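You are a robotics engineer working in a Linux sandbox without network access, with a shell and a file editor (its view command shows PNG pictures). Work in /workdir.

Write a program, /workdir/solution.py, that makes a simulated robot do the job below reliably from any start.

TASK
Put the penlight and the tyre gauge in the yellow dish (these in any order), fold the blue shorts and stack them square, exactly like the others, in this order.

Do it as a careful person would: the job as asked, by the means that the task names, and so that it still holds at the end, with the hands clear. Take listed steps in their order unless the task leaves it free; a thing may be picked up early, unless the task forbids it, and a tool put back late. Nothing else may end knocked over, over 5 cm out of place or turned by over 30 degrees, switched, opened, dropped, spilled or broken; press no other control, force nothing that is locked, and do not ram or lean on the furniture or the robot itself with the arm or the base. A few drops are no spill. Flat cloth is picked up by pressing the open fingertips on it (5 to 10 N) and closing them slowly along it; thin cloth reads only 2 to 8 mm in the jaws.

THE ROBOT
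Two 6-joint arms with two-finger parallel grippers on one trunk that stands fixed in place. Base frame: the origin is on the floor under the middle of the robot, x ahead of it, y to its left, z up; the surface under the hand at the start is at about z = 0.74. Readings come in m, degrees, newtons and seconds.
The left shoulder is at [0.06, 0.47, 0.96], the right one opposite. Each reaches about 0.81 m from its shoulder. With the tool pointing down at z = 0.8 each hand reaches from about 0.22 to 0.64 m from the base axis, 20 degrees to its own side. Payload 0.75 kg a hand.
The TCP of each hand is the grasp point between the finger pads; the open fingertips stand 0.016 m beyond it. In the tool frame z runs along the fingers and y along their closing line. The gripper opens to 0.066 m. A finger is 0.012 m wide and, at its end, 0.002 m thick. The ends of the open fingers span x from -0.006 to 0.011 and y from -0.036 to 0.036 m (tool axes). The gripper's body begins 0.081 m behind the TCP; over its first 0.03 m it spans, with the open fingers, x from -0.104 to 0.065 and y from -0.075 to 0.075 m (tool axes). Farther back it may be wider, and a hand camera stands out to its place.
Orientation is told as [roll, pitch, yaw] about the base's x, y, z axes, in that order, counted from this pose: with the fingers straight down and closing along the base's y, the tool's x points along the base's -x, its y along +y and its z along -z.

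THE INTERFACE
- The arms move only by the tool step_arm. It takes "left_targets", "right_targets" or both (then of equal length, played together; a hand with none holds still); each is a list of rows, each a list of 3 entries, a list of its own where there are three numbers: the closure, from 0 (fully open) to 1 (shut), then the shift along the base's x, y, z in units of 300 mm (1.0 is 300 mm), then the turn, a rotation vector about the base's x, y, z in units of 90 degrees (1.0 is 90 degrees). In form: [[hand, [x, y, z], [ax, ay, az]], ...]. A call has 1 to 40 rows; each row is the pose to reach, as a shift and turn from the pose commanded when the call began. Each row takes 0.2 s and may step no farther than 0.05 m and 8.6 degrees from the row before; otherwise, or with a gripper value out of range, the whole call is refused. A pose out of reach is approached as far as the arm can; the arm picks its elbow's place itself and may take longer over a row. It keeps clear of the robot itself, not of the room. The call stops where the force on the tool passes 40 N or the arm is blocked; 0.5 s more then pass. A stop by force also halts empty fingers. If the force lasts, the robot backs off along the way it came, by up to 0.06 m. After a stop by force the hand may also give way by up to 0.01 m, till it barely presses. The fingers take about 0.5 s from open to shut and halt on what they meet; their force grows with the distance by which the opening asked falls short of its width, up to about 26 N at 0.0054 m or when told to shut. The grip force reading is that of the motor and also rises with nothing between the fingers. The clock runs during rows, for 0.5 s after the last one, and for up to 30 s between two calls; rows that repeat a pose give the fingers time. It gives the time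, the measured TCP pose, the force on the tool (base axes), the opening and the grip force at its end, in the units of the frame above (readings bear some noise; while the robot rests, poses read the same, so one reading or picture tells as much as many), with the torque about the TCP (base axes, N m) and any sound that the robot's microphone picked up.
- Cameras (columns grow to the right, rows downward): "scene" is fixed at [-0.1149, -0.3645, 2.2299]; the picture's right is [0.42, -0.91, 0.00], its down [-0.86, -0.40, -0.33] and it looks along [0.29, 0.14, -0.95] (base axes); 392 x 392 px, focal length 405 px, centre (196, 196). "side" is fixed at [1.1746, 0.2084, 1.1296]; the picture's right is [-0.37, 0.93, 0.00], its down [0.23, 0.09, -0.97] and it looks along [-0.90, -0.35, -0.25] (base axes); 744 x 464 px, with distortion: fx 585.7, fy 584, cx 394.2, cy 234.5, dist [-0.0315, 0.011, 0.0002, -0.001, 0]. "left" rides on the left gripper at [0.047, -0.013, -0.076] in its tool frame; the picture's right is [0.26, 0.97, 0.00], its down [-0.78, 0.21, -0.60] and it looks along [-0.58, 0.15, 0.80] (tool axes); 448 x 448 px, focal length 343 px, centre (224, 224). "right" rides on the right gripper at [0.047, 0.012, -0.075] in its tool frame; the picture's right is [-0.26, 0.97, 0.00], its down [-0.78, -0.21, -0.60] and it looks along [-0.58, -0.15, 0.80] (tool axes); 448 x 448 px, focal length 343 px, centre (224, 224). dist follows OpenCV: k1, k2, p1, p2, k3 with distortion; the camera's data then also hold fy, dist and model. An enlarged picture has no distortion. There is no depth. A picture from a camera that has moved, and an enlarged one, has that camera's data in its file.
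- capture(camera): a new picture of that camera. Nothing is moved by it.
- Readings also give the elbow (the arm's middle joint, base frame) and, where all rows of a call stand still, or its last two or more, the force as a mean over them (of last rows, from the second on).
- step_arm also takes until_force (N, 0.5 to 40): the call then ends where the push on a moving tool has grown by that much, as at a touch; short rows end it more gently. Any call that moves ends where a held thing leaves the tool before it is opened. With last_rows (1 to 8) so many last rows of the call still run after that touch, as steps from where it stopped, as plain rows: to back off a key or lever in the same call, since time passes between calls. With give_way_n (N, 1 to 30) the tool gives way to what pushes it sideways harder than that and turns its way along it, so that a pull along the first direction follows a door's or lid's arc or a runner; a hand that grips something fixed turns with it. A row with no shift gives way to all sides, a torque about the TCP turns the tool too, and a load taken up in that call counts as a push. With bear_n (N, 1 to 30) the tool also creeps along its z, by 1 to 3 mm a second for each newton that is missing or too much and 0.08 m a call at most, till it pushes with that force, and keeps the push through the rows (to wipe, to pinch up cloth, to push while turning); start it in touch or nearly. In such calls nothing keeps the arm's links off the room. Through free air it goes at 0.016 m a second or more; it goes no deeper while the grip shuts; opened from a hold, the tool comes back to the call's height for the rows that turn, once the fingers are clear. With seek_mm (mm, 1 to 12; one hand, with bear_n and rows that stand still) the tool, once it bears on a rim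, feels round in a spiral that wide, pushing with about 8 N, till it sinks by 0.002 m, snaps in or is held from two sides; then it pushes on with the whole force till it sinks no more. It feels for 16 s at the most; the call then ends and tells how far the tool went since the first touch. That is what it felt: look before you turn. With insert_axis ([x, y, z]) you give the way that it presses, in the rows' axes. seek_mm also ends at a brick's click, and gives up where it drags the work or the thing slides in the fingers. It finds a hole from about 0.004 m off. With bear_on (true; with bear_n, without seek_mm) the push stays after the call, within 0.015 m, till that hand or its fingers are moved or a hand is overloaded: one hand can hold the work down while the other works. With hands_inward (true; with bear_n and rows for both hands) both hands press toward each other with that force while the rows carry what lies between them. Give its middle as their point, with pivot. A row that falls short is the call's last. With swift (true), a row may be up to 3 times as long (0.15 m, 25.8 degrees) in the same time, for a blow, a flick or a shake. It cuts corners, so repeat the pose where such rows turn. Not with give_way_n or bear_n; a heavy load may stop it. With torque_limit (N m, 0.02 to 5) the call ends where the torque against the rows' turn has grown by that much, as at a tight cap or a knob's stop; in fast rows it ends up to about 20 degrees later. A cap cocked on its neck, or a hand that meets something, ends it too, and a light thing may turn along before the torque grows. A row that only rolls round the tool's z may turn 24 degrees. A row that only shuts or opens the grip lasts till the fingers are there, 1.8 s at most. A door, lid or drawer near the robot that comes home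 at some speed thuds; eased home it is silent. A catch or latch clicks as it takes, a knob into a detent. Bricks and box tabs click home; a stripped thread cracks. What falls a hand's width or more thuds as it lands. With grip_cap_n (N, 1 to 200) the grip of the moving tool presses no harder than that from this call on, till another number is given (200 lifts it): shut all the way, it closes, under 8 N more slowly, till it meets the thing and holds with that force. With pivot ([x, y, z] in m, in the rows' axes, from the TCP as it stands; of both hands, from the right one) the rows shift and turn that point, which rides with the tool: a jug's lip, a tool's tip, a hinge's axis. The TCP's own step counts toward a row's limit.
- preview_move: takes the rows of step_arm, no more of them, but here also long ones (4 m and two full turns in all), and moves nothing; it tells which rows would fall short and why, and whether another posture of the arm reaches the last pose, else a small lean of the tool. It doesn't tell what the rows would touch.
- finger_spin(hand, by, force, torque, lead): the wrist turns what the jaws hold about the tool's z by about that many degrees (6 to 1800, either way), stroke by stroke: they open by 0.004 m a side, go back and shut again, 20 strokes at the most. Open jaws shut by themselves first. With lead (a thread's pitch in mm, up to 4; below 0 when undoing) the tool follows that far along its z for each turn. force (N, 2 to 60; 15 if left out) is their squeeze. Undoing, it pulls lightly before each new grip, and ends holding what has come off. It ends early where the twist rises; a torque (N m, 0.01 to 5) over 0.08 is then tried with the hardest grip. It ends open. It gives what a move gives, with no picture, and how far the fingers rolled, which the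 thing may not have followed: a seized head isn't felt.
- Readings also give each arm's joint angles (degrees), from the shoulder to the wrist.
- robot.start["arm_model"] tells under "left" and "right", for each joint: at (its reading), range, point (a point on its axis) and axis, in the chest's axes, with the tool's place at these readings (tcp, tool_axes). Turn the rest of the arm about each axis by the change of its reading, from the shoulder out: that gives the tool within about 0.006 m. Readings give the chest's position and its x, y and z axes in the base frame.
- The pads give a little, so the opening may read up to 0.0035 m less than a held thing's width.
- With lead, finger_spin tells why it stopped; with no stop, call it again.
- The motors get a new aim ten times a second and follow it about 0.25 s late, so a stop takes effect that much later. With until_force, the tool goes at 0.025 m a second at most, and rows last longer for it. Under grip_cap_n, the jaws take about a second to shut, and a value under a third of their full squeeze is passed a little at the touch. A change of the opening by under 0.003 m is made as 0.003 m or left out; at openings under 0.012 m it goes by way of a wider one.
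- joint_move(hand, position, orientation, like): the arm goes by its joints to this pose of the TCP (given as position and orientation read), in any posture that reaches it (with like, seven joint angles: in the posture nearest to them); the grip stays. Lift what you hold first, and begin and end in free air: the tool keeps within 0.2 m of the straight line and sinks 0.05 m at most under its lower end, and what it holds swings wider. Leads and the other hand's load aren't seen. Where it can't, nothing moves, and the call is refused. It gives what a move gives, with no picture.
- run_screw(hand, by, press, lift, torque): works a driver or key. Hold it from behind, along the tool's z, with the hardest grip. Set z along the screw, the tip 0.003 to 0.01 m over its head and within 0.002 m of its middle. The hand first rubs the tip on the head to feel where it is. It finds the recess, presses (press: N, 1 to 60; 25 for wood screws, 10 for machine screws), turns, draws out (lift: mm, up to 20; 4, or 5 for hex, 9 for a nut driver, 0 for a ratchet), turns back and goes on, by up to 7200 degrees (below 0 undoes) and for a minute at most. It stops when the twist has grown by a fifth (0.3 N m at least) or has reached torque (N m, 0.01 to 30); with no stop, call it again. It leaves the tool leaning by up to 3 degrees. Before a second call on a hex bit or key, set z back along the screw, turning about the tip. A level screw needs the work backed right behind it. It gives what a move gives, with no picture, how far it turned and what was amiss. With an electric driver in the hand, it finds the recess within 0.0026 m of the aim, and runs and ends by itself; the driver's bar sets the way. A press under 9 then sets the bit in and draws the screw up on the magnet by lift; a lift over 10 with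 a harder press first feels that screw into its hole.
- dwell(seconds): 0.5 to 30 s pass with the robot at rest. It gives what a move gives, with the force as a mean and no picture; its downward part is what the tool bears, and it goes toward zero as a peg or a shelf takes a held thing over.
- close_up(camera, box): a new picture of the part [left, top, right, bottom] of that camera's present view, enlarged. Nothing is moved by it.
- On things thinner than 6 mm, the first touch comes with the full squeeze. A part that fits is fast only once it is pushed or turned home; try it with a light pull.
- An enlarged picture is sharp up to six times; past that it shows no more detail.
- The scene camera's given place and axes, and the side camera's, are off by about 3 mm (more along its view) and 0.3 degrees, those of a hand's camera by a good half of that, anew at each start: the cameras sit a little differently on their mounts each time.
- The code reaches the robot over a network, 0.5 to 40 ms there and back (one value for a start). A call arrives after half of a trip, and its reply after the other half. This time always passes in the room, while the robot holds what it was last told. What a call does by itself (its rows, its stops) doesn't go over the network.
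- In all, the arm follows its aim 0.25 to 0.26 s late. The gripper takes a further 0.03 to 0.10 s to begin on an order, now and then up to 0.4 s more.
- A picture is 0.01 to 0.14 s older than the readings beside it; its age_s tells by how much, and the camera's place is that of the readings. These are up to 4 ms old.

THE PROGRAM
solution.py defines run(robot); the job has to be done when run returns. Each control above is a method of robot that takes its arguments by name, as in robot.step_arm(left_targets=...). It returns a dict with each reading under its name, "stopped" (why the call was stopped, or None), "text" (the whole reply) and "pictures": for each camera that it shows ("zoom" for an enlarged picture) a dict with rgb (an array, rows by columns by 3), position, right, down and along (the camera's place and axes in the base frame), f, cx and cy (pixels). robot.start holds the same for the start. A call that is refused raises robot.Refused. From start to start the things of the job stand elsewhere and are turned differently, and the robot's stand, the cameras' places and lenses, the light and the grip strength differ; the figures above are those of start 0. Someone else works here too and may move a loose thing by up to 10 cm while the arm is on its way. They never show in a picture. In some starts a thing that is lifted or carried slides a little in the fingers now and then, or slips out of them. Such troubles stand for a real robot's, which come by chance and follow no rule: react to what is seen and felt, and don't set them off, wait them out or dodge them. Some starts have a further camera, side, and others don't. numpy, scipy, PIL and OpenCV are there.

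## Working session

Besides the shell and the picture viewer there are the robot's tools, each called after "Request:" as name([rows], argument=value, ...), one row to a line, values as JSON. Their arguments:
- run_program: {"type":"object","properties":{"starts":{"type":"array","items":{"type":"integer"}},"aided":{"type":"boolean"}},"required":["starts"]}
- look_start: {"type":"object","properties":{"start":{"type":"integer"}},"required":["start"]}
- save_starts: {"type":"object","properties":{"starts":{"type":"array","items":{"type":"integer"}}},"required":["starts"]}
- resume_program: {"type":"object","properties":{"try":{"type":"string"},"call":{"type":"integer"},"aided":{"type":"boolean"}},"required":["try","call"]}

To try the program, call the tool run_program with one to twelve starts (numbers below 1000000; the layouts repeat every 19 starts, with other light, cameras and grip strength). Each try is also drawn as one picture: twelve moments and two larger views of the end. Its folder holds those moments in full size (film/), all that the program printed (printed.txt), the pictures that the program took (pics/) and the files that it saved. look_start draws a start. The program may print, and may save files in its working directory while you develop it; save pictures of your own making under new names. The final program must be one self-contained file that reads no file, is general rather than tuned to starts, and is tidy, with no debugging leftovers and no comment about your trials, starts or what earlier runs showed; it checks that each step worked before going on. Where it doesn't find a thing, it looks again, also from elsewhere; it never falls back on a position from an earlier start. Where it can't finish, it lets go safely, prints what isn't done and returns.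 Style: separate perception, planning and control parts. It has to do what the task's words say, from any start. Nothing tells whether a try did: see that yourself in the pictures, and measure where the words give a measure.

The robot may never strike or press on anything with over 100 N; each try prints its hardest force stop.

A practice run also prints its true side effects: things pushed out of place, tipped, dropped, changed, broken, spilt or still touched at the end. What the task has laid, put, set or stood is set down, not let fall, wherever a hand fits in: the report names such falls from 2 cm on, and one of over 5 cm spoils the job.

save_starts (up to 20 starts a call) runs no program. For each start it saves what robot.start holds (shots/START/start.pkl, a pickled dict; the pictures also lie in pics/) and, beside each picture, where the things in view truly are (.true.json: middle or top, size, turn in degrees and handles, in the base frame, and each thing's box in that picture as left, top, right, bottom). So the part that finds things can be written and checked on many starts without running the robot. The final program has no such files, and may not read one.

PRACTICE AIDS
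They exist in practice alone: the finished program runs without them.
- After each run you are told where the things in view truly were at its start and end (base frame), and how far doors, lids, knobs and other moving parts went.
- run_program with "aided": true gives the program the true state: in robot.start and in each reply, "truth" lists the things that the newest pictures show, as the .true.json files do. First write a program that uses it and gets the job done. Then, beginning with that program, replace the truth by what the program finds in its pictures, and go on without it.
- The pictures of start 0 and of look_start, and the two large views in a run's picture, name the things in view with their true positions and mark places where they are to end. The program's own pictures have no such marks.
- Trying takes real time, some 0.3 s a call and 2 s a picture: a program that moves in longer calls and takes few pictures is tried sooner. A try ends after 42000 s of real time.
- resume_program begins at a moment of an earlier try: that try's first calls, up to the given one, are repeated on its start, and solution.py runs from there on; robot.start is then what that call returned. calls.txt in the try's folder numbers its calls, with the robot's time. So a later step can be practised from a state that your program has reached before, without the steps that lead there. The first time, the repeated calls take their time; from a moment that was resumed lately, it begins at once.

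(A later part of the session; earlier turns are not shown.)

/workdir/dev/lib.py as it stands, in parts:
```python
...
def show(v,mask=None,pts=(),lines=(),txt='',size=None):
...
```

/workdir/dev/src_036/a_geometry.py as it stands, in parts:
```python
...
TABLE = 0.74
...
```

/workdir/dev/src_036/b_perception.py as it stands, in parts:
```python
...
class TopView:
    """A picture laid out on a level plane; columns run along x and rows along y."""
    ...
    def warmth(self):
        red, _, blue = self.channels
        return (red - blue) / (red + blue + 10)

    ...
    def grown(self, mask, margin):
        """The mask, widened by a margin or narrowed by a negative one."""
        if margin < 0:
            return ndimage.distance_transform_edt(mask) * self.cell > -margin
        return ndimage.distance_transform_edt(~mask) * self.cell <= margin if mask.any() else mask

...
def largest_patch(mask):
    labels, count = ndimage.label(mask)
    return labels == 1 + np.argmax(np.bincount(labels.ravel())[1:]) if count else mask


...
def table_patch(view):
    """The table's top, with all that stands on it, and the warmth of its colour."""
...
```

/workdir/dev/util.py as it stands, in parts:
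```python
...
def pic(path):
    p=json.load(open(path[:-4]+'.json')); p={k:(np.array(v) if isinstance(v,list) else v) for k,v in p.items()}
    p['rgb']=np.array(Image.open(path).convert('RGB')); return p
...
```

```bash
cd /workdir && cat src/d_things.py && cat dev/stages.py
```

```text
# ----------------------------------------------------------------------------
# The job: finding things, and the rigid ones
# ----------------------------------------------------------------------------

class Workplace:
    """The robot at the table, and where things were last seen."""

    def __init__(self, robot):
        self.arms = Arms(robot)
        self.hands = Hands(self.arms)
        self.arms.park()
        self.cameras = Cameras(robot, self.arms)
        self.survey = self.cameras.overview()
        self.top, self.warmth = table_patch(self.survey)
        xs, ys = self.survey.points[self.top].T
        near = np.percentile(xs, 0.2) + 0.005
        self.table = Table(near, left=np.percentile(ys, 99.8), right=np.percentile(ys, 0.2), front=max(near + 0.025, 0.26))
        self.last_seen = {}
        self.tray = None
        self.pile = None
        self.waist_corner = None

    def on_table(self, view):
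        return self.survey.sample(self.top, view.behind(self.survey.z))

    def look_for(self, name):
        """Finds a small thing, first where it was last and then all over the table."""
        patch = largest_patch(self.survey.coloured(LOOKS[name].colour) & self.top)
        hint = self.last_seen.get(name, self.survey.points[patch].mean(axis=0) if patch.any() else None)
        tiles = [(self.table.near + x, self.table.left - y) for x in (0.2, 0.55) for y in (0.3, 0.7, 1.1)]
        looks = [(self.look_from_above, hint, 0.16), (self.look_by_hand, hint, 0.2)] if hint is not None else []
        looks += [(look, tile, 0.3) for look in (self.look_from_above, self.look_by_hand) for tile in tiles]
        for look, centre, half in looks:
            box = look(name, centre, half)
            if box:
                self.last_seen[name] = box.frame.origin
                return box
        raise Setback(f"the {name} is not to be seen")

    def look_from_above(self, name, centre, half):
        self.arms.park()
        view = self.cameras.top_view(centre, half, TABLE + LOOKS[name].height)
        return find_thing(view, name, self.on_table(view))

    def look_by_hand(self, name, centre, half):
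        view = self.view_by_hand(centre, half, TABLE + LOOKS[name].height)
        return find_thing(view, name, self.on_table(view))

    def view_by_hand(self, centre, half, z):
        hand = "left" if centre[1] > 0 else "right"
        position = at((np.clip(centre[0], 0.28, 0.42), centre[1]), TABLE + 0.12 + half)
        self.arms.park([other for other in HANDS if other != hand])
        self.arms.travel({hand: Goal(position, tool_axes(0.0, 18.0, 180.0), 0.0)})
        return self.cameras.hand_view(hand, centre, half, z, half / 150)

    def look_at_tray(self):
        """Finds the tray: where it is expected, or else as the largest grey patch on the left."""
        self.arms.park()
        for search in (self.tray is None, True):
            if search:
                view = self.cameras.overview()
                grey = view.grown(self.top & view.seen & (view.warmth() < 0.6 * self.warmth), -0.04)
                grey = largest_patch(grey & (view.points[..., 1] > self.table.left - 0.6))
                if not grey.any():
                    continue
            centre = view.points[grey].mean(axis=0) if search else self.tray.frame.origin
            view = self.cameras.top_view(centre, 0.27, TABLE + TRAY_HEIGHT)
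            box = find_tray(view, self.warmth, self.on_table(view), self.tray)
            if box:
                self.tray = box
                return box
        raise Setback("the tray is not to be seen")

    def look_at_pile(self, expected=None):
        """Finds the pile: where it is expected, or else as the largest blue patch that is not in the tray."""
        self.arms.park()
        expected = expected or self.pile
        if expected:
            centre = expected.world(PILE_MIDDLE)
        else:
            view = self.cameras.overview()
            patch = largest_patch(view.coloured("blue") & self.top & ~view.within(self.tray.frame.origin, 0.22))
            if view.area(patch) < 0.02:
                raise Setback("the pile is not to be seen")
            centre = view.points[patch].mean(axis=0)
        view = self.cameras.top_view(centre, 0.27, PILE_TOP)
        mask = largest_patch(view.coloured("blue") & view.grown(self.on_table(view), 0.06) & view.within(centre, 0.26))
        face = view.top_face(mask, PILE_TOP - TABLE - 0.01)
        angle = expected.angle if expected else 0.0
        frame, misfit = fit_garment(view, face, FOLDED, (angle - 20, angle, angle + 20))
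        if misfit > 0.02:
            raise Setback("the pile is not to be seen")
        self.pile, self.pile_view, self.pile_mask = frame, view, mask
        return frame

    def ground(self, point):
        return PILE_TOP if self.pile_view.sample(self.pile_mask, point) else TABLE

    def beside_pile(self, view):
        """What shows of the shorts in a scene view; against the pile they do not."""
        pile = self.pile_view.sample(self.pile_view.grown(self.pile_mask, 0.004), view.behind(self.pile_view.z))
        return view.coloured("blue") & ~pile

    def look_at_shorts(self, centre, half=0.33, z=TABLE + 0.01, cell=0.002):
        self.arms.park()
        view = self.cameras.top_view(centre, half, z, cell)
        cloth = largest_patch(self.beside_pile(view) & view.grown(self.on_table(view), 0.01))
        if view.area(cloth) < 0.01:
            raise Setback("the shorts are not where they should be")
        return view, cloth

    def find_shorts(self):
        """The middle of the shorts, wherever they lie on the table."""
        self.arms.park()
        for _ in range(2):
            view = self.cameras.overview()
            cloth = largest_patch(view.grown(self.beside_pile(view) & self.top, -0.01))
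            if view.area(cloth) > 0.004:
                return view.points[cloth].mean(axis=0)
        raise Setback("the shorts are not to be seen")


class Tidier:
    """Puts the small things in the dish and shifts the tray."""

    def __init__(self, workplace):
        self.workplace = workplace
        self.arms, self.hands, self.cameras = workplace.arms, workplace.hands, workplace.cameras

    def put_in_dish(self, name, other):
        """Works on until the thing is seen in the dish; the left hand passes on what the right cannot reach."""
        for _ in range(8):
            thing, dish, neighbour = map(self.workplace.look_for, (name, "dish", other))
            if lies_in(thing, dish):
                return
            hand = picking_hand(thing)
            if thing.frame.origin[0] < PLATFORM_EDGE + 0.055:
                self.hands.push(hand, *raking(thing.frame.origin), tips_first=False)
            elif self.pick_up(hand, name, thing.frame):
                relay = relay_place(self.workplace.table, self.workplace.tray, neighbour)
                if hand == "left":
                    self.set_down(hand, relay)
                else:
                    self.lay_in(name, dish, place_in_dish(dish, neighbour), relay)
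            self.workplace.last_seen[name] = self.arms.position(hand)[:2]
        raise Setback(f"the {name} does not get into the dish")

    def pick_up(self, hand, name, frame):
        ground = self.workplace.ground(frame.origin)
        for _ in range(3):
            self.hands.hover({hand: Pinch(at(frame.origin, ground), frame.angle + 90, 0.052, 45)}, height=0.06, setback=0.025)
            seen = find_thing(self.cameras.hand_view(hand, frame.origin, 0.16, ground + LOOKS[name].height), name)
            if seen is None:
                return False
            moved = distance(seen.frame.origin, frame.origin) > 0.022 or abs(wrapped(seen.frame.angle - frame.angle, 180)) > 12
            frame = seen.frame
            if not moved:
                break
        if not moved and self.hands.lower(hand, at(frame.origin, ground)) < 0.012:
            self.hands.shut([hand])
            if self.hands.holds_thing(hand):
                self.arms.shift({hand: 0.05 * UP}, step=0.025)
                if self.hands.holds_thing(hand):
                    return True
        self.hands.let_go(hand)
        return False

    def carry(self, hand, frame, rise=0.0):
        """Carries the held thing low over the table to a place, and tells whether it is still held."""
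        arms, point = self.arms, at(frame.origin, TABLE + 0.045 + rise)
        axes, cost = pinch_options(hand, point, frame.angle + 90, 0, tilt=tilt_of(arms.axes(hand)))
        axes = arms.orient({hand: point}, {hand: (axes, cost + 0.06 * angle_between(axes, arms.axes(hand)))})[hand]
        goal = Goal(point - FINGERTIP * axes[:, 2], axes)
        points = way_past(self.workplace.tray, arms.aim[hand].position, goal.position)
        poses = poses_along(hand, arms.aim[hand], goal, points, TABLE + 0.05 + rise + FINGERTIP)
        if arms.move(*({hand: pose} for pose in poses)) and self.hands.holds_thing(hand):
            return True
        if self.hands.holds_thing(hand):
            self.hands.lower(hand, at(arms.position(hand), TABLE + 0.004))
        self.hands.let_go(hand)
        return False

    def set_down(self, hand, frame):
        if self.carry(hand, frame):
            self.hands.lower(hand, at(frame.origin, TABLE + 0.003))
            self.hands.let_go(hand, 0.025)

    def carry_to_dish(self, name, frame):
        """Carries the held thing low over the dish; higher over its rim only if it has swung down in the fingers."""
        before = self.cameras.held_patch("right", name)
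        if not self.carry("right", Frame(frame.origin + (0, 0.13), frame.angle)):
            return False
        rise = 0.03 * (likeness(before, self.cameras.held_patch("right", name)) < 0.7)
        self.arms.shift({"right": rise * UP})
        return self.carry("right", frame, rise)

    def lay_in(self, name, dish, offset, relay):
        """Lays the held thing in the dish, or back on the table if the dish has gone."""
        for _ in range(3):
            if not self.carry_to_dish(name, Frame(dish.frame.world(offset), dish.frame.angle)):
                return
            view = self.cameras.hand_view("right", dish.frame.origin, 0.15, TABLE + LOOKS["dish"].height, 0.0015, True)
            frame = refind_dish(view, dish)
            if frame is None:
                break
            along, across = dish.frame.local(frame.origin)
            if abs(along) < 0.045 and abs(across) < 0.02:
                self.hands.lower("right", at(dish.frame.world(offset + (0, across)), TABLE + 0.009))
                return self.hands.let_go("right")
            dish = dish._replace(frame=frame)
        self.set_down("right", relay)

    def slide_tray(self, goal):
        """Slides the tray to a place by one of its walls."""
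        arms, hands = self.arms, self.hands
        for attempt in range(5):
            tray = self.workplace.look_at_tray()
            if distance(tray.frame.origin, goal.origin) < 0.02 + 0.005 * attempt and abs(tray.frame.angle - goal.angle) < 18:
                return
            hold, line = tray_hold(tray, goal)
            wall = at(tray.frame.world(hold), TABLE + TRAY_HEIGHT - 0.018)
            hands.hover({"left": Pinch(wall, tray.frame.angle + line, 0.036 + 0.007 * attempt, 0)}, height=0.06)
            if hands.lower("left", wall) < 0.01:
                hands.shut(["left"])
                if arms.opening("left") > EMPTY:
                    hands.slide("left", at(goal.world(hold) - wall[:2], 0.003), goal.angle - tray.frame.angle)
                    self.workplace.tray = tray._replace(frame=goal)
            hands.let_go("left", 0.025)
        raise Setback("the tray does not slide to its place")

    def slide_pile(self, goal, tolerance):
        """Drags the pile to a place with a fingertip."""
        dish = self.workplace.look_for("dish")
        for _ in range(6):
            if pile_offset(self.workplace.pile, goal) < tolerance:
                return
            self.hands.drag("right", [at(point, PILE_TOP) for point in plan_drag(self.workplace.pile, goal, dish)])
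            self.workplace.look_at_pile(goal)
        raise Setback("the pile does not slide to its place")

    def push_stack(self, goal):
        """Pushes the pile by its sides, which leaves what lies on top alone, and learns where they touch the fingers."""
        workplace, dish, play = self.workplace, self.workplace.look_for("dish"), {}
        for _ in range(16):
            push = plan_push(workplace.pile, goal, dish)
            if push is None:
                break
            end = push.start + (push.length + play.get(push.side, -0.008)) * push.way
            reached = self.hands.push(push.hand, at(push.start - PUSH_RUN_UP * push.way, PUSH_HEIGHT), at(end, PUSH_HEIGHT))
            pile = workplace.look_at_pile(Frame(workplace.pile.origin + push.length * push.way, workplace.pile.angle))
            moved = (pile.world(push.hold) - push.start) @ push.way
            play[push.side] = np.clip((reached[:2] - push.start) @ push.way - moved, -0.02, 0.02)
        if not lies_near(workplace.pile, goal, 0.04, 25):
            raise Setback("the pile does not get back to its place")
# stages.py RUN size stage... : top views of the scene zooms that belong to given stages, one row per start
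exec(open('/workdir/dev/lib.py').read())
def pics_of(d):
    "(call number, camera, file) for each picture that the program took"
    L=open(d+'/log.txt').read().split('\n'); fs=[f for f in sorted(glob.glob(d+'/pics/*.png')) if not os.path.basename(f).startswith('000')]
    out=[]; stage='start'; last=''
    for i,l in enumerate(L):
        if l.startswith('STAGE'): stage=l.split()[1]
        m=re.match(r'#(\d+) (capture|close_up) (\w+)',l)
        if m: out.append(dict(n=int(m[1]),cam='zoom' if m[2]=='close_up' else m[3],stage=stage,file=fs[len(out)],after=last,next=L[i+1],line=l))
        m=re.match(r'#\d+ \[[^\]]*\] (\S+)',l)
        if m: last=m[1]
    return out
def runs(r): return [d for x in r.split(',') for d in sorted(glob.glob(f'/workdir/runs/{x}' if 'start' in x else f'/workdir/runs/{x}*'))]
def zoom_view(p,half=None,z=TABLE+0.005,cell=0.002):
    c=p['position']+(lambda d:d*(z-p['position'][2])/d[2])(p['along']+(p['rgb'].shape[1]/2-p['cx'])/p['f']*p['right']+(p['rgb'].shape[0]/2-p['cy'])/p['f']*p['down'])
    return TopView(p,c[:2],half or 0.33,z,cell)
if __name__=='__main__':
    S=int(sys.argv[2]); ncol=int(sys.argv[3]); ims=[]
    for d in runs(sys.argv[1]):
        P=pics_of(d); row=[]
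        for spec in sys.argv[4:]:
            st,cam,k=spec.split(':'); sel=[q for q in P if q['stage']==st and q['cam']==cam]
            try: q=sel[int(k)]
            except IndexError: row.append(np.zeros((S,S,3),np.uint8)); continue
            p=pic(q['file']); t=f"{d.split('start')[1]} {st} #{q['n']}"
            if cam=='zoom': row.append(show(zoom_view(p),txt=t,size=S))
            else:
                i=cv2.resize(p['rgb'],(S,S),interpolation=cv2.INTER_AREA); i=np.clip(i*(245/max(np.percentile(i,98),120)),0,255).astype(np.uint8); cv2.putText(i,t,(2,12),0,0.42,(255,0,0),1); row.append(i)
        if any(r.any() for r in row): ims+=row
    save(grid(ims,ncol),'a')
```

```bash
cd /workdir && cat runs/036_start209/log.txt | cut -c1-220; ls runs/036_start209/pics; cat src/b_perception.py
```

```text
#1 [4.8 rt3] park<__init__ | l [0.11  0.734 1.002] e[0 4 2] F[1 2 1] o0.0659 g0 y45 t2 | r [ 0.109 -0.732  1.002] e[-1 -2  2] F[ 1 -3  1] o0.0659 g0 y-45 t2
#2 capture scene cloth [[0.509, 0.058, 0.745], [0.639, 0.064, 0.745], [0.64, 0.168, 0.75], [0.493, 0.197, 0.746]] neck [0.597, 0.122, 0.745] open 0.18 top 0.859
#3 capture scene
#4 capture scene
#5 close_up scene
   = find_tray Box(F([0.589 0.174] -86.9) 0.375x0.201)
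#6 capture scene
000_left.json
000_left.png
000_right.json
000_right.png
000_scene.json
000_scene.png
000_side.json
000_side.png
002_scene.json
002_scene.png
003_scene.json
003_scene.png
004_scene.json
004_scene.png
005_zoom.json
005_zoom.png
006_scene.json
006_scene.png


# ----------------------------------------------------------------------------
# Perception
# ----------------------------------------------------------------------------

Table = namedtuple("Table", "near left right front")
Look = namedtuple("Look", "colour height length width")

LOOKS = {
    "penlight": Look("red", 0.018, 0.066, 0.024),
    "tyre gauge": Look("green", 0.016, 0.069, 0.024),
    "dish": Look("yellow", 0.025, 0.150, 0.104),
}
TRAY_HEIGHT = 0.045

COLOURS = {
    "blue": lambda red, green, blue: blue - red > 0.16 * (blue + 10),
    "red": lambda red, green, blue: red > 1.65 * np.maximum(green, blue) + 5,
    "green": lambda red, green, blue: green > 1.17 * np.maximum(red, blue) + 3,
    "yellow": lambda red, green, blue: (blue < 0.66 * np.minimum(red, green)) & (green > 0.6 * red) & (red > 80),
}
# Corners of a wedge that encloses a finger, from its inner face in the tool frame.
FINGER = np.array([(x, y, z) for z, xs, ys in ((0.017, (-0.007, 0.012), (-0.001, 0.004)),
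                                               (-0.055, (-0.028, 0.028), (-0.001, 0.028))) for x in xs for y in ys])
HELD_THING = np.array([(x, y, z) for x in (-0.05, 0.05) for y in (-0.015, 0.015) for z in (-0.006, 0.016)])


def project(picture, points):
    """Pixels (column, row) of points in the base frame, and their depths."""
    offset = np.asarray(points, float) - picture["position"]
    depth = offset @ picture["along"]
    scale = picture["f"] / np.maximum(depth, 1e-3)
    return np.stack([picture["cx"] + scale * (offset @ picture["right"]),
                     picture["cy"] + scale * (offset @ picture["down"])], -1), depth


def gripper_silhouette(picture, position, axes, opening, holding):
    """The pixels of a hand camera's picture that its own fingers cover, and the thing that they hold."""
    covered = np.zeros(picture["rgb"].shape[:2], np.uint8)
    for corners in [(FINGER + (0, opening / 2, 0)) * (1, side, 1) for side in (1, -1)] + [HELD_THING] * holding:
        pixels, _ = project(picture, position + corners @ axes.T)
        cv2.fillConvexPoly(covered, cv2.convexHull(pixels.astype(np.int32)), 1)
    return covered


class TopView:
    """A picture laid out on a level plane; columns run along x and rows along y."""

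    def __init__(self, picture, centre, half, z=TABLE, cell=0.002, covered=None):
        self.picture, self.cell, self.z = picture, cell, z
        self.eye = np.asarray(picture["position"])
        self.centre = np.asarray(centre, float)[:2]
        self.origin = self.centre - half
        steps = np.arange(int(2 * half / cell) + 1) * cell
        xs, ys = np.meshgrid(self.origin[0] + steps, self.origin[1] + steps)
        self.points = np.stack([xs, ys], -1)
        pixels, depth = project(picture, np.stack([xs, ys, np.full_like(xs, z)], -1))
        pixels = (pixels - 0.5).astype(np.float32)
        rows, columns = picture["rgb"].shape[:2]
        self.framed = (depth > 0.02) & (pixels >= 0).all(-1) & (pixels <= (columns - 1, rows - 1)).all(-1)
        self.seen = self.framed if covered is None else self.framed & (cv2.remap(covered, pixels, None, cv2.INTER_NEAREST) == 0)
        self.rgb = cv2.remap(picture["rgb"].astype(np.float32), pixels, None, cv2.INTER_LINEAR,
                             borderMode=cv2.BORDER_REPLICATE)
        self.channels = np.moveaxis(cv2.GaussianBlur(self.rgb, (0, 0), 0.8), -1, 0)

    def world(self, pixels):
        return self.origin + np.asarray(pixels, float) * self.cell

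    def pixels(self, points):
        return (np.asarray(points, float)[..., :2] - self.origin) / self.cell

    def sample(self, image, points):
        columns, rows = np.moveaxis(np.clip(np.rint(self.pixels(points)).astype(int), 0, len(image) - 1), -1, 0)
        return image[rows, columns]

    def coloured(self, colour):
        return COLOURS[colour](*self.channels) & self.seen

    def warmth(self):
        red, _, blue = self.channels
        return (red - blue) / (red + blue + 10)

    def within(self, point, radius):
        return np.linalg.norm(self.points - np.asarray(point)[:2], axis=-1) < radius

    def grown(self, mask, margin):
        """The mask, widened by a margin or narrowed by a negative one."""
        if margin < 0:
            return ndimage.distance_transform_edt(mask) * self.cell > -margin
        return ndimage.distance_transform_edt(~mask) * self.cell <= margin if mask.any() else mask

    def area(self, mask):
        return mask.sum() * self.cell ** 2

    def beneath(self, depth):
        """Where the points at this depth under the plane appear."""
        return self.points + (self.eye[:2] - self.points) * depth / (self.eye[2] - self.z + depth)

    def behind(self, z):
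        """What the view's points hide, or show, on the plane at another height."""
        return self.points + (self.points - self.eye[:2]) * (self.z - z) / (self.eye[2] - self.z)

    def top_face(self, mask, height):
        """The silhouette of an upright thing without the sides that the camera sees."""
        return mask & self.sample(mask | ~self.seen, self.beneath(height))

    def box(self, mask):
        """The smallest rectangle round a patch, headed along its length."""
        centre, sides, angle = cv2.minAreaRect(np.argwhere(mask)[:, ::-1].astype(np.float32))
        frame = Frame(self.world(centre), wrapped(angle + (90 if sides[1] > sides[0] else 0), 180))
        return Box(frame, (max(sides) + 1) * self.cell, (min(sides) + 1) * self.cell)


def largest_patch(mask):
    labels, count = ndimage.label(mask)
    return labels == 1 + np.argmax(np.bincount(labels.ravel())[1:]) if count else mask


def likeness(patch, other):
    return (patch & other).sum() / max((patch | other).sum(), 1)


def fit_outline(view, mask, corners, guesses, hidden=None):
    """The frame in which an outline best matches a patch, and the mean distance between their edges."""
    clear = view.grown(view.seen if hidden is None else view.seen & ~hidden, -3 * view.cell)
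    edge = (mask ^ ndimage.binary_erosion(mask)) & clear
    if not edge.any():
        return guesses[0], np.inf
    gaps = ndimage.distance_transform_edt(~edge) * view.cell * np.where(mask, -1, 1) - view.cell / 2
    outline = along_outline(corners)
    middle = outline.mean(axis=0)

    def misfit(pose, shown):
        points = Frame(pose[:2], pose[2] * 500).world(outline[shown] - middle)
        return ndimage.map_coordinates(gaps, view.pixels(points).T[::-1], order=1, mode="nearest")

    def refined(frame):
        for _ in range(3):
            shown = view.sample(clear, frame.world(outline))
            if shown.sum() < 10:
                return frame, np.inf
            guess = np.array([*frame.world(middle), frame.angle / 500])
            fit = optimize.least_squares(lambda pose: np.append(misfit(pose, shown), 0.3 * (pose - guess)), guess,
                                         loss="soft_l1", f_scale=0.003, x_scale=0.01, max_nfev=25)
            frame = Frame(Frame(fit.x[:2], fit.x[2] * 500).world(-middle), wrapped(fit.x[2] * 500))
        return frame, float(np.abs(fit.fun).mean())

    return min(map(refined, guesses), key=lambda result: result[1])


def table_patch(view):
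    """The table's top, with all that stands on it, and the warmth of its colour."""
    warmth, brightness = view.warmth(), view.channels[0]
    ahead = view.seen & view.within((0.55, 0.0), 0.35) & (warmth > 0.04)
    usual = np.median(warmth[ahead])
    bare = view.seen & (np.abs(warmth - usual) < 0.5 * usual) & (brightness > 0.6 * np.median(brightness[ahead]))
    bare = largest_patch(view.grown(bare, -0.015))
    hull = cv2.convexHull(np.argwhere(view.grown(bare, 0.015))[:, ::-1].astype(np.int32))
    return cv2.fillConvexPoly(np.zeros(bare.shape, np.uint8), hull, 1) > 0, usual


def find_thing(view, name, allowed=True):
    """The rectangle round a thing that is known by its colour, or None unless it shows as a whole."""
    look = LOOKS[name]
    mask = view.coloured(look.colour) & allowed
    mask = mask & largest_patch(view.grown(mask, 0.006))
    mask = view.top_face(ndimage.binary_fill_holes(mask), look.height if name == "dish" else 0.0)
    if mask.sum() < 3:
        return None
    box = view.box(mask)
    whole = 0.8 * look.length < box.length < 1.4 * look.length and look.width - 0.012 < box.width < look.width + 0.025
    return box if whole else None


def refind_dish(view, dish):
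    """The dish's frame from the hand that holds a thing over it, or None if it has gone."""
    hidden = view.coloured("red") | ndimage.binary_fill_holes(view.coloured("green"))
    shown = view.seen & ~view.grown(hidden, 0.002)
    yellow = COLOURS["yellow"](*view.channels) & view.framed
    evidence = np.where(yellow, 1.0, -1.0 * shown).astype(np.float32)
    pull = 0.002 * np.linalg.norm(view.points - dish.frame.origin, axis=-1) / view.cell ** 2
    scores = []
    for turn in np.arange(-15, 16, 3.0):
        local = Frame(view.centre, dish.frame.angle + turn).local(view.points)
        inside = (np.abs(local) < (dish.length / 2, dish.width / 2)).all(axis=-1).astype(np.float32)
        score = cv2.filter2D(evidence, -1, inside, borderType=cv2.BORDER_CONSTANT) - pull
        scores.append((score.max(), Frame(view.points.reshape(-1, 2)[np.argmax(score)], dish.frame.angle + turn)))
    score, frame = max(scores, key=lambda entry: entry[0])
    return frame if view.area(yellow) > 0.0006 and score > 0.5 * yellow.sum() - pull.max() / 2 else None


def find_tray(view, table_warmth, on_table, expected=None):
    """The rectangle of the tray's rim, or None."""
    grey = view.seen & on_table & (view.warmth() < 0.6 * table_warmth)
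    core = largest_patch(view.grown(ndimage.binary_fill_holes(view.grown(grey, 0.004)), -0.03))
    if not core.any():
        return None
    rim = view.top_face(view.grown(core, 0.026) | ~on_table, TRAY_HEIGHT) & view.grown(core, 0.03)
    box = view.box(rim)
    if expected:
        hidden = view.grown(~on_table, 0.01) | view.grown(view.coloured("blue"), 0.004)
        guesses = [expected.frame, Frame(box.frame.origin, expected.frame.angle)]
        box = expected._replace(frame=fit_outline(view, rim, rectangle(expected.length, expected.width), guesses, hidden)[0])
    return box if 0.15 < box.width < box.length < 0.4 else None


class Cameras:
    def __init__(self, robot, arms):
        self.robot, self.arms = robot, arms
        self.scene = self.picture("scene")

    def picture(self, camera):
        return self.robot.capture(camera=camera)["pictures"][camera]

    def overview(self):
        return TopView(self.picture("scene"), (0.6, 0.0), 1.1, TABLE + 0.01, 0.004)

    def top_view(self, centre, half, z=TABLE, cell=0.002):
        """The surroundings of a point, from an enlarged scene picture."""
        middle, depth = project(self.scene, at(centre, z))
        size = np.array(self.scene["rgb"].shape[1::-1])
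        reach = min(half * self.scene["f"] / depth, size.min() // 2)
        middle = np.clip(middle, reach, size - reach)
        box = [int(value) for value in (*(middle - reach), *(middle + reach))]
        return TopView(self.robot.close_up(camera="scene", box=box)["pictures"]["zoom"], centre, half, z, cell)

    def hand_view(self, hand, centre, half, z=TABLE, cell=0.001, holding=False):
        picture, arms = self.picture(hand), self.arms
        covered = gripper_silhouette(picture, arms.position(hand), arms.axes(hand), arms.opening(hand), holding)
        return TopView(picture, centre, half, z, cell, covered)

    def held_patch(self, hand, name):
        """Where a thing shows in the picture of the hand that holds it."""
        picture = cv2.GaussianBlur(self.picture(hand)["rgb"].astype(np.float32), (0, 0), 2)
        return largest_patch(COLOURS[LOOKS[name].colour](*np.moveaxis(picture, -1, 0)))
```

View /workdir/runs/036_start209/film.png

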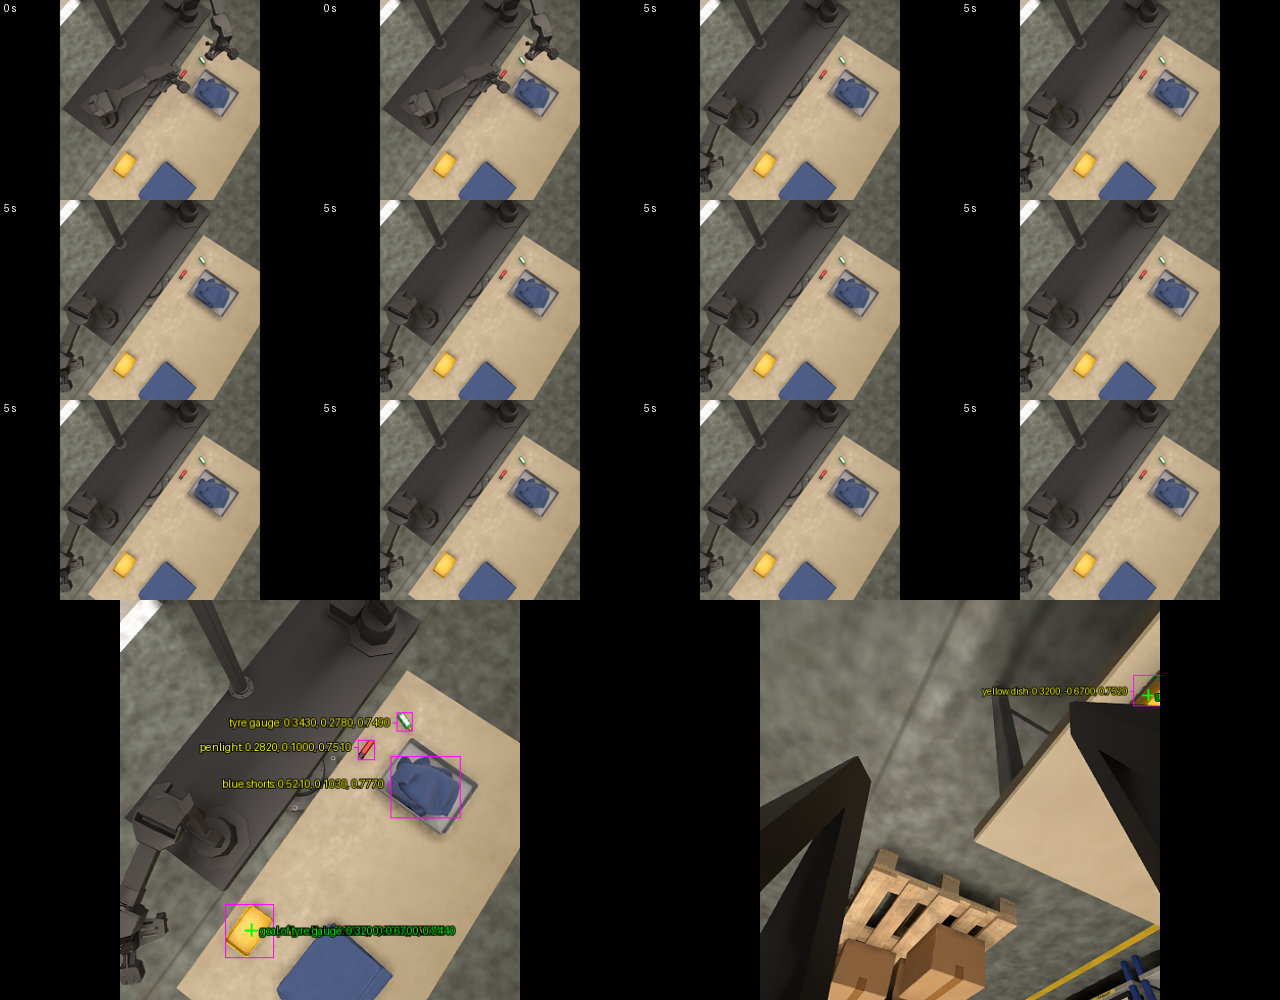

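```bash
cd /workdir && cat dev/lib.py | head -60; cat > dev/t_209.py <<'E'
exec(open('/workdir/dev/lib.py').read())
d='/workdir/runs/036_start209/pics/'
ov=TopView(pic(d+'003_scene.png'),(0.6,0.0),1.1,TABLE+0.01,0.004)
top,w=table_patch(ov)
xs,ys=ov.points[top].T
print(w,np.percentile(xs,.2),np.percentile(ys,99.8),np.percentile(ys,.2))
grey0=top&ov.seen&(ov.warmth()<0.6*w)
grey=ov.grown(grey0,-0.04)
print(ov.points[largest_patch(grey&(ov.points[...,1]>np.percentile(ys,99.8)-0.6))].mean(0))
ims=[show(ov,size=500),np.dstack([top*255,grey0*255,grey*255]).astype(np.uint8)]
cv2.imwrite('/workdir/view/a.png',np.hstack([cv2.resize(i,(550,550)) for i in [np.clip(ov.rgb,0,255).astype(np.uint8)[...,::-1],ims[1]]]))
E
python3 dev/t_209.py
```

```text
import sys,glob,os,json,re; sys.path.insert(0,'/workdir/dev')
from util import load,truth,grid,save,pic
for _f in ['a_geometry','a_plans']+sorted(os.path.basename(x)[:-3] for x in glob.glob('/workdir/src/b_*.py')): exec(open(f'/workdir/src/{_f}.py').read())
np.set_printoptions(precision=3,suppress=True,linewidth=200)
def show(v,mask=None,pts=(),lines=(),txt='',size=None):
    "top view drawn with +x up, +y left"
    im=np.clip(v.rgb*(240/max(np.percentile(v.rgb,98),100)),0,255).astype(np.uint8)*v.seen[...,None].astype(np.uint8)
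    if mask is not None: im[mask^ndimage.binary_erosion(mask)]=(255,255,0)
    im=np.ascontiguousarray(im.transpose(1,0,2)[::-1,::-1]); n=len(im); k=(size or n)/n
    if size: im=cv2.resize(im,(size,size),interpolation=cv2.INTER_AREA if k<1 else cv2.INTER_LINEAR)
    px=lambda p:tuple(int(round(k*(n-0.5-c))) for c in v.pixels(p)[::-1])
    C=[(255,0,0),(0,255,0),(255,0,255),(0,255,255),(255,128,0),(255,255,255)]
    for j,p in enumerate(pts):
        if p is not None:
            for q in np.atleast_2d(p): cv2.circle(im,px(q),3,C[j%6],1)
    for j,l in enumerate(lines): cv2.polylines(im,[np.array([px(p) for p in l])],True,C[j%6],1)
    cv2.putText(im,txt,(2,12),0,0.42,(255,0,0),1); return im
0.044985995 0.4919999999999999 0.44799999999999995 -0.563272
[0.599 0.121]
```

View /workdir/view/a.png

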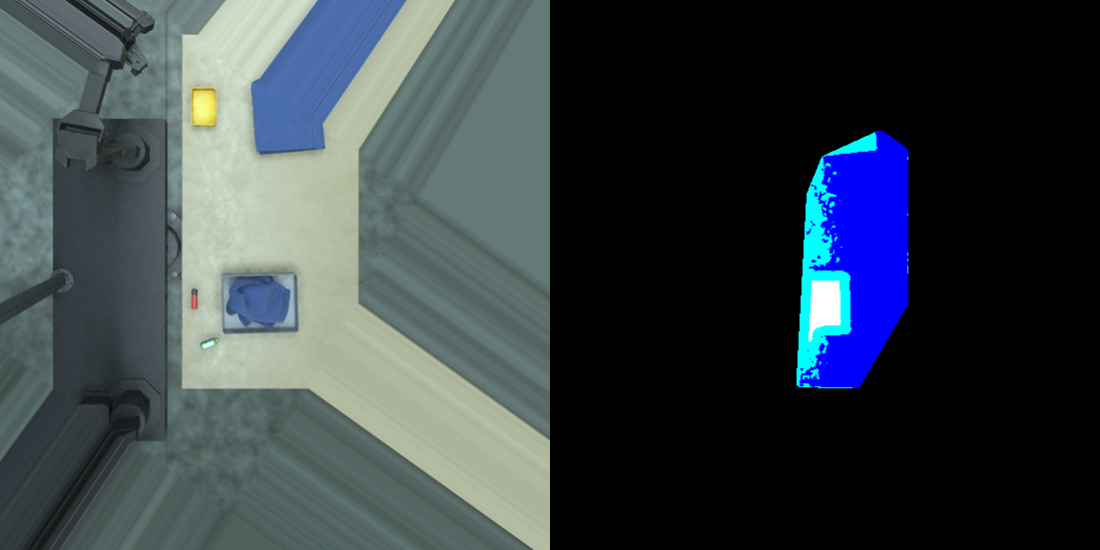

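```bash
cd /workdir && python3 dev/stages.py 036 250 6 drawin:zoom:0 lay:zoom:0 flat:zoom:0 halved:zoom:0 packed:zoom:0 stacked:zoom:0 && python3 -c "
from PIL import Image; print(Image.open('/workdir/view/a.png').size)"
```

```text
(1500, 2750)
```

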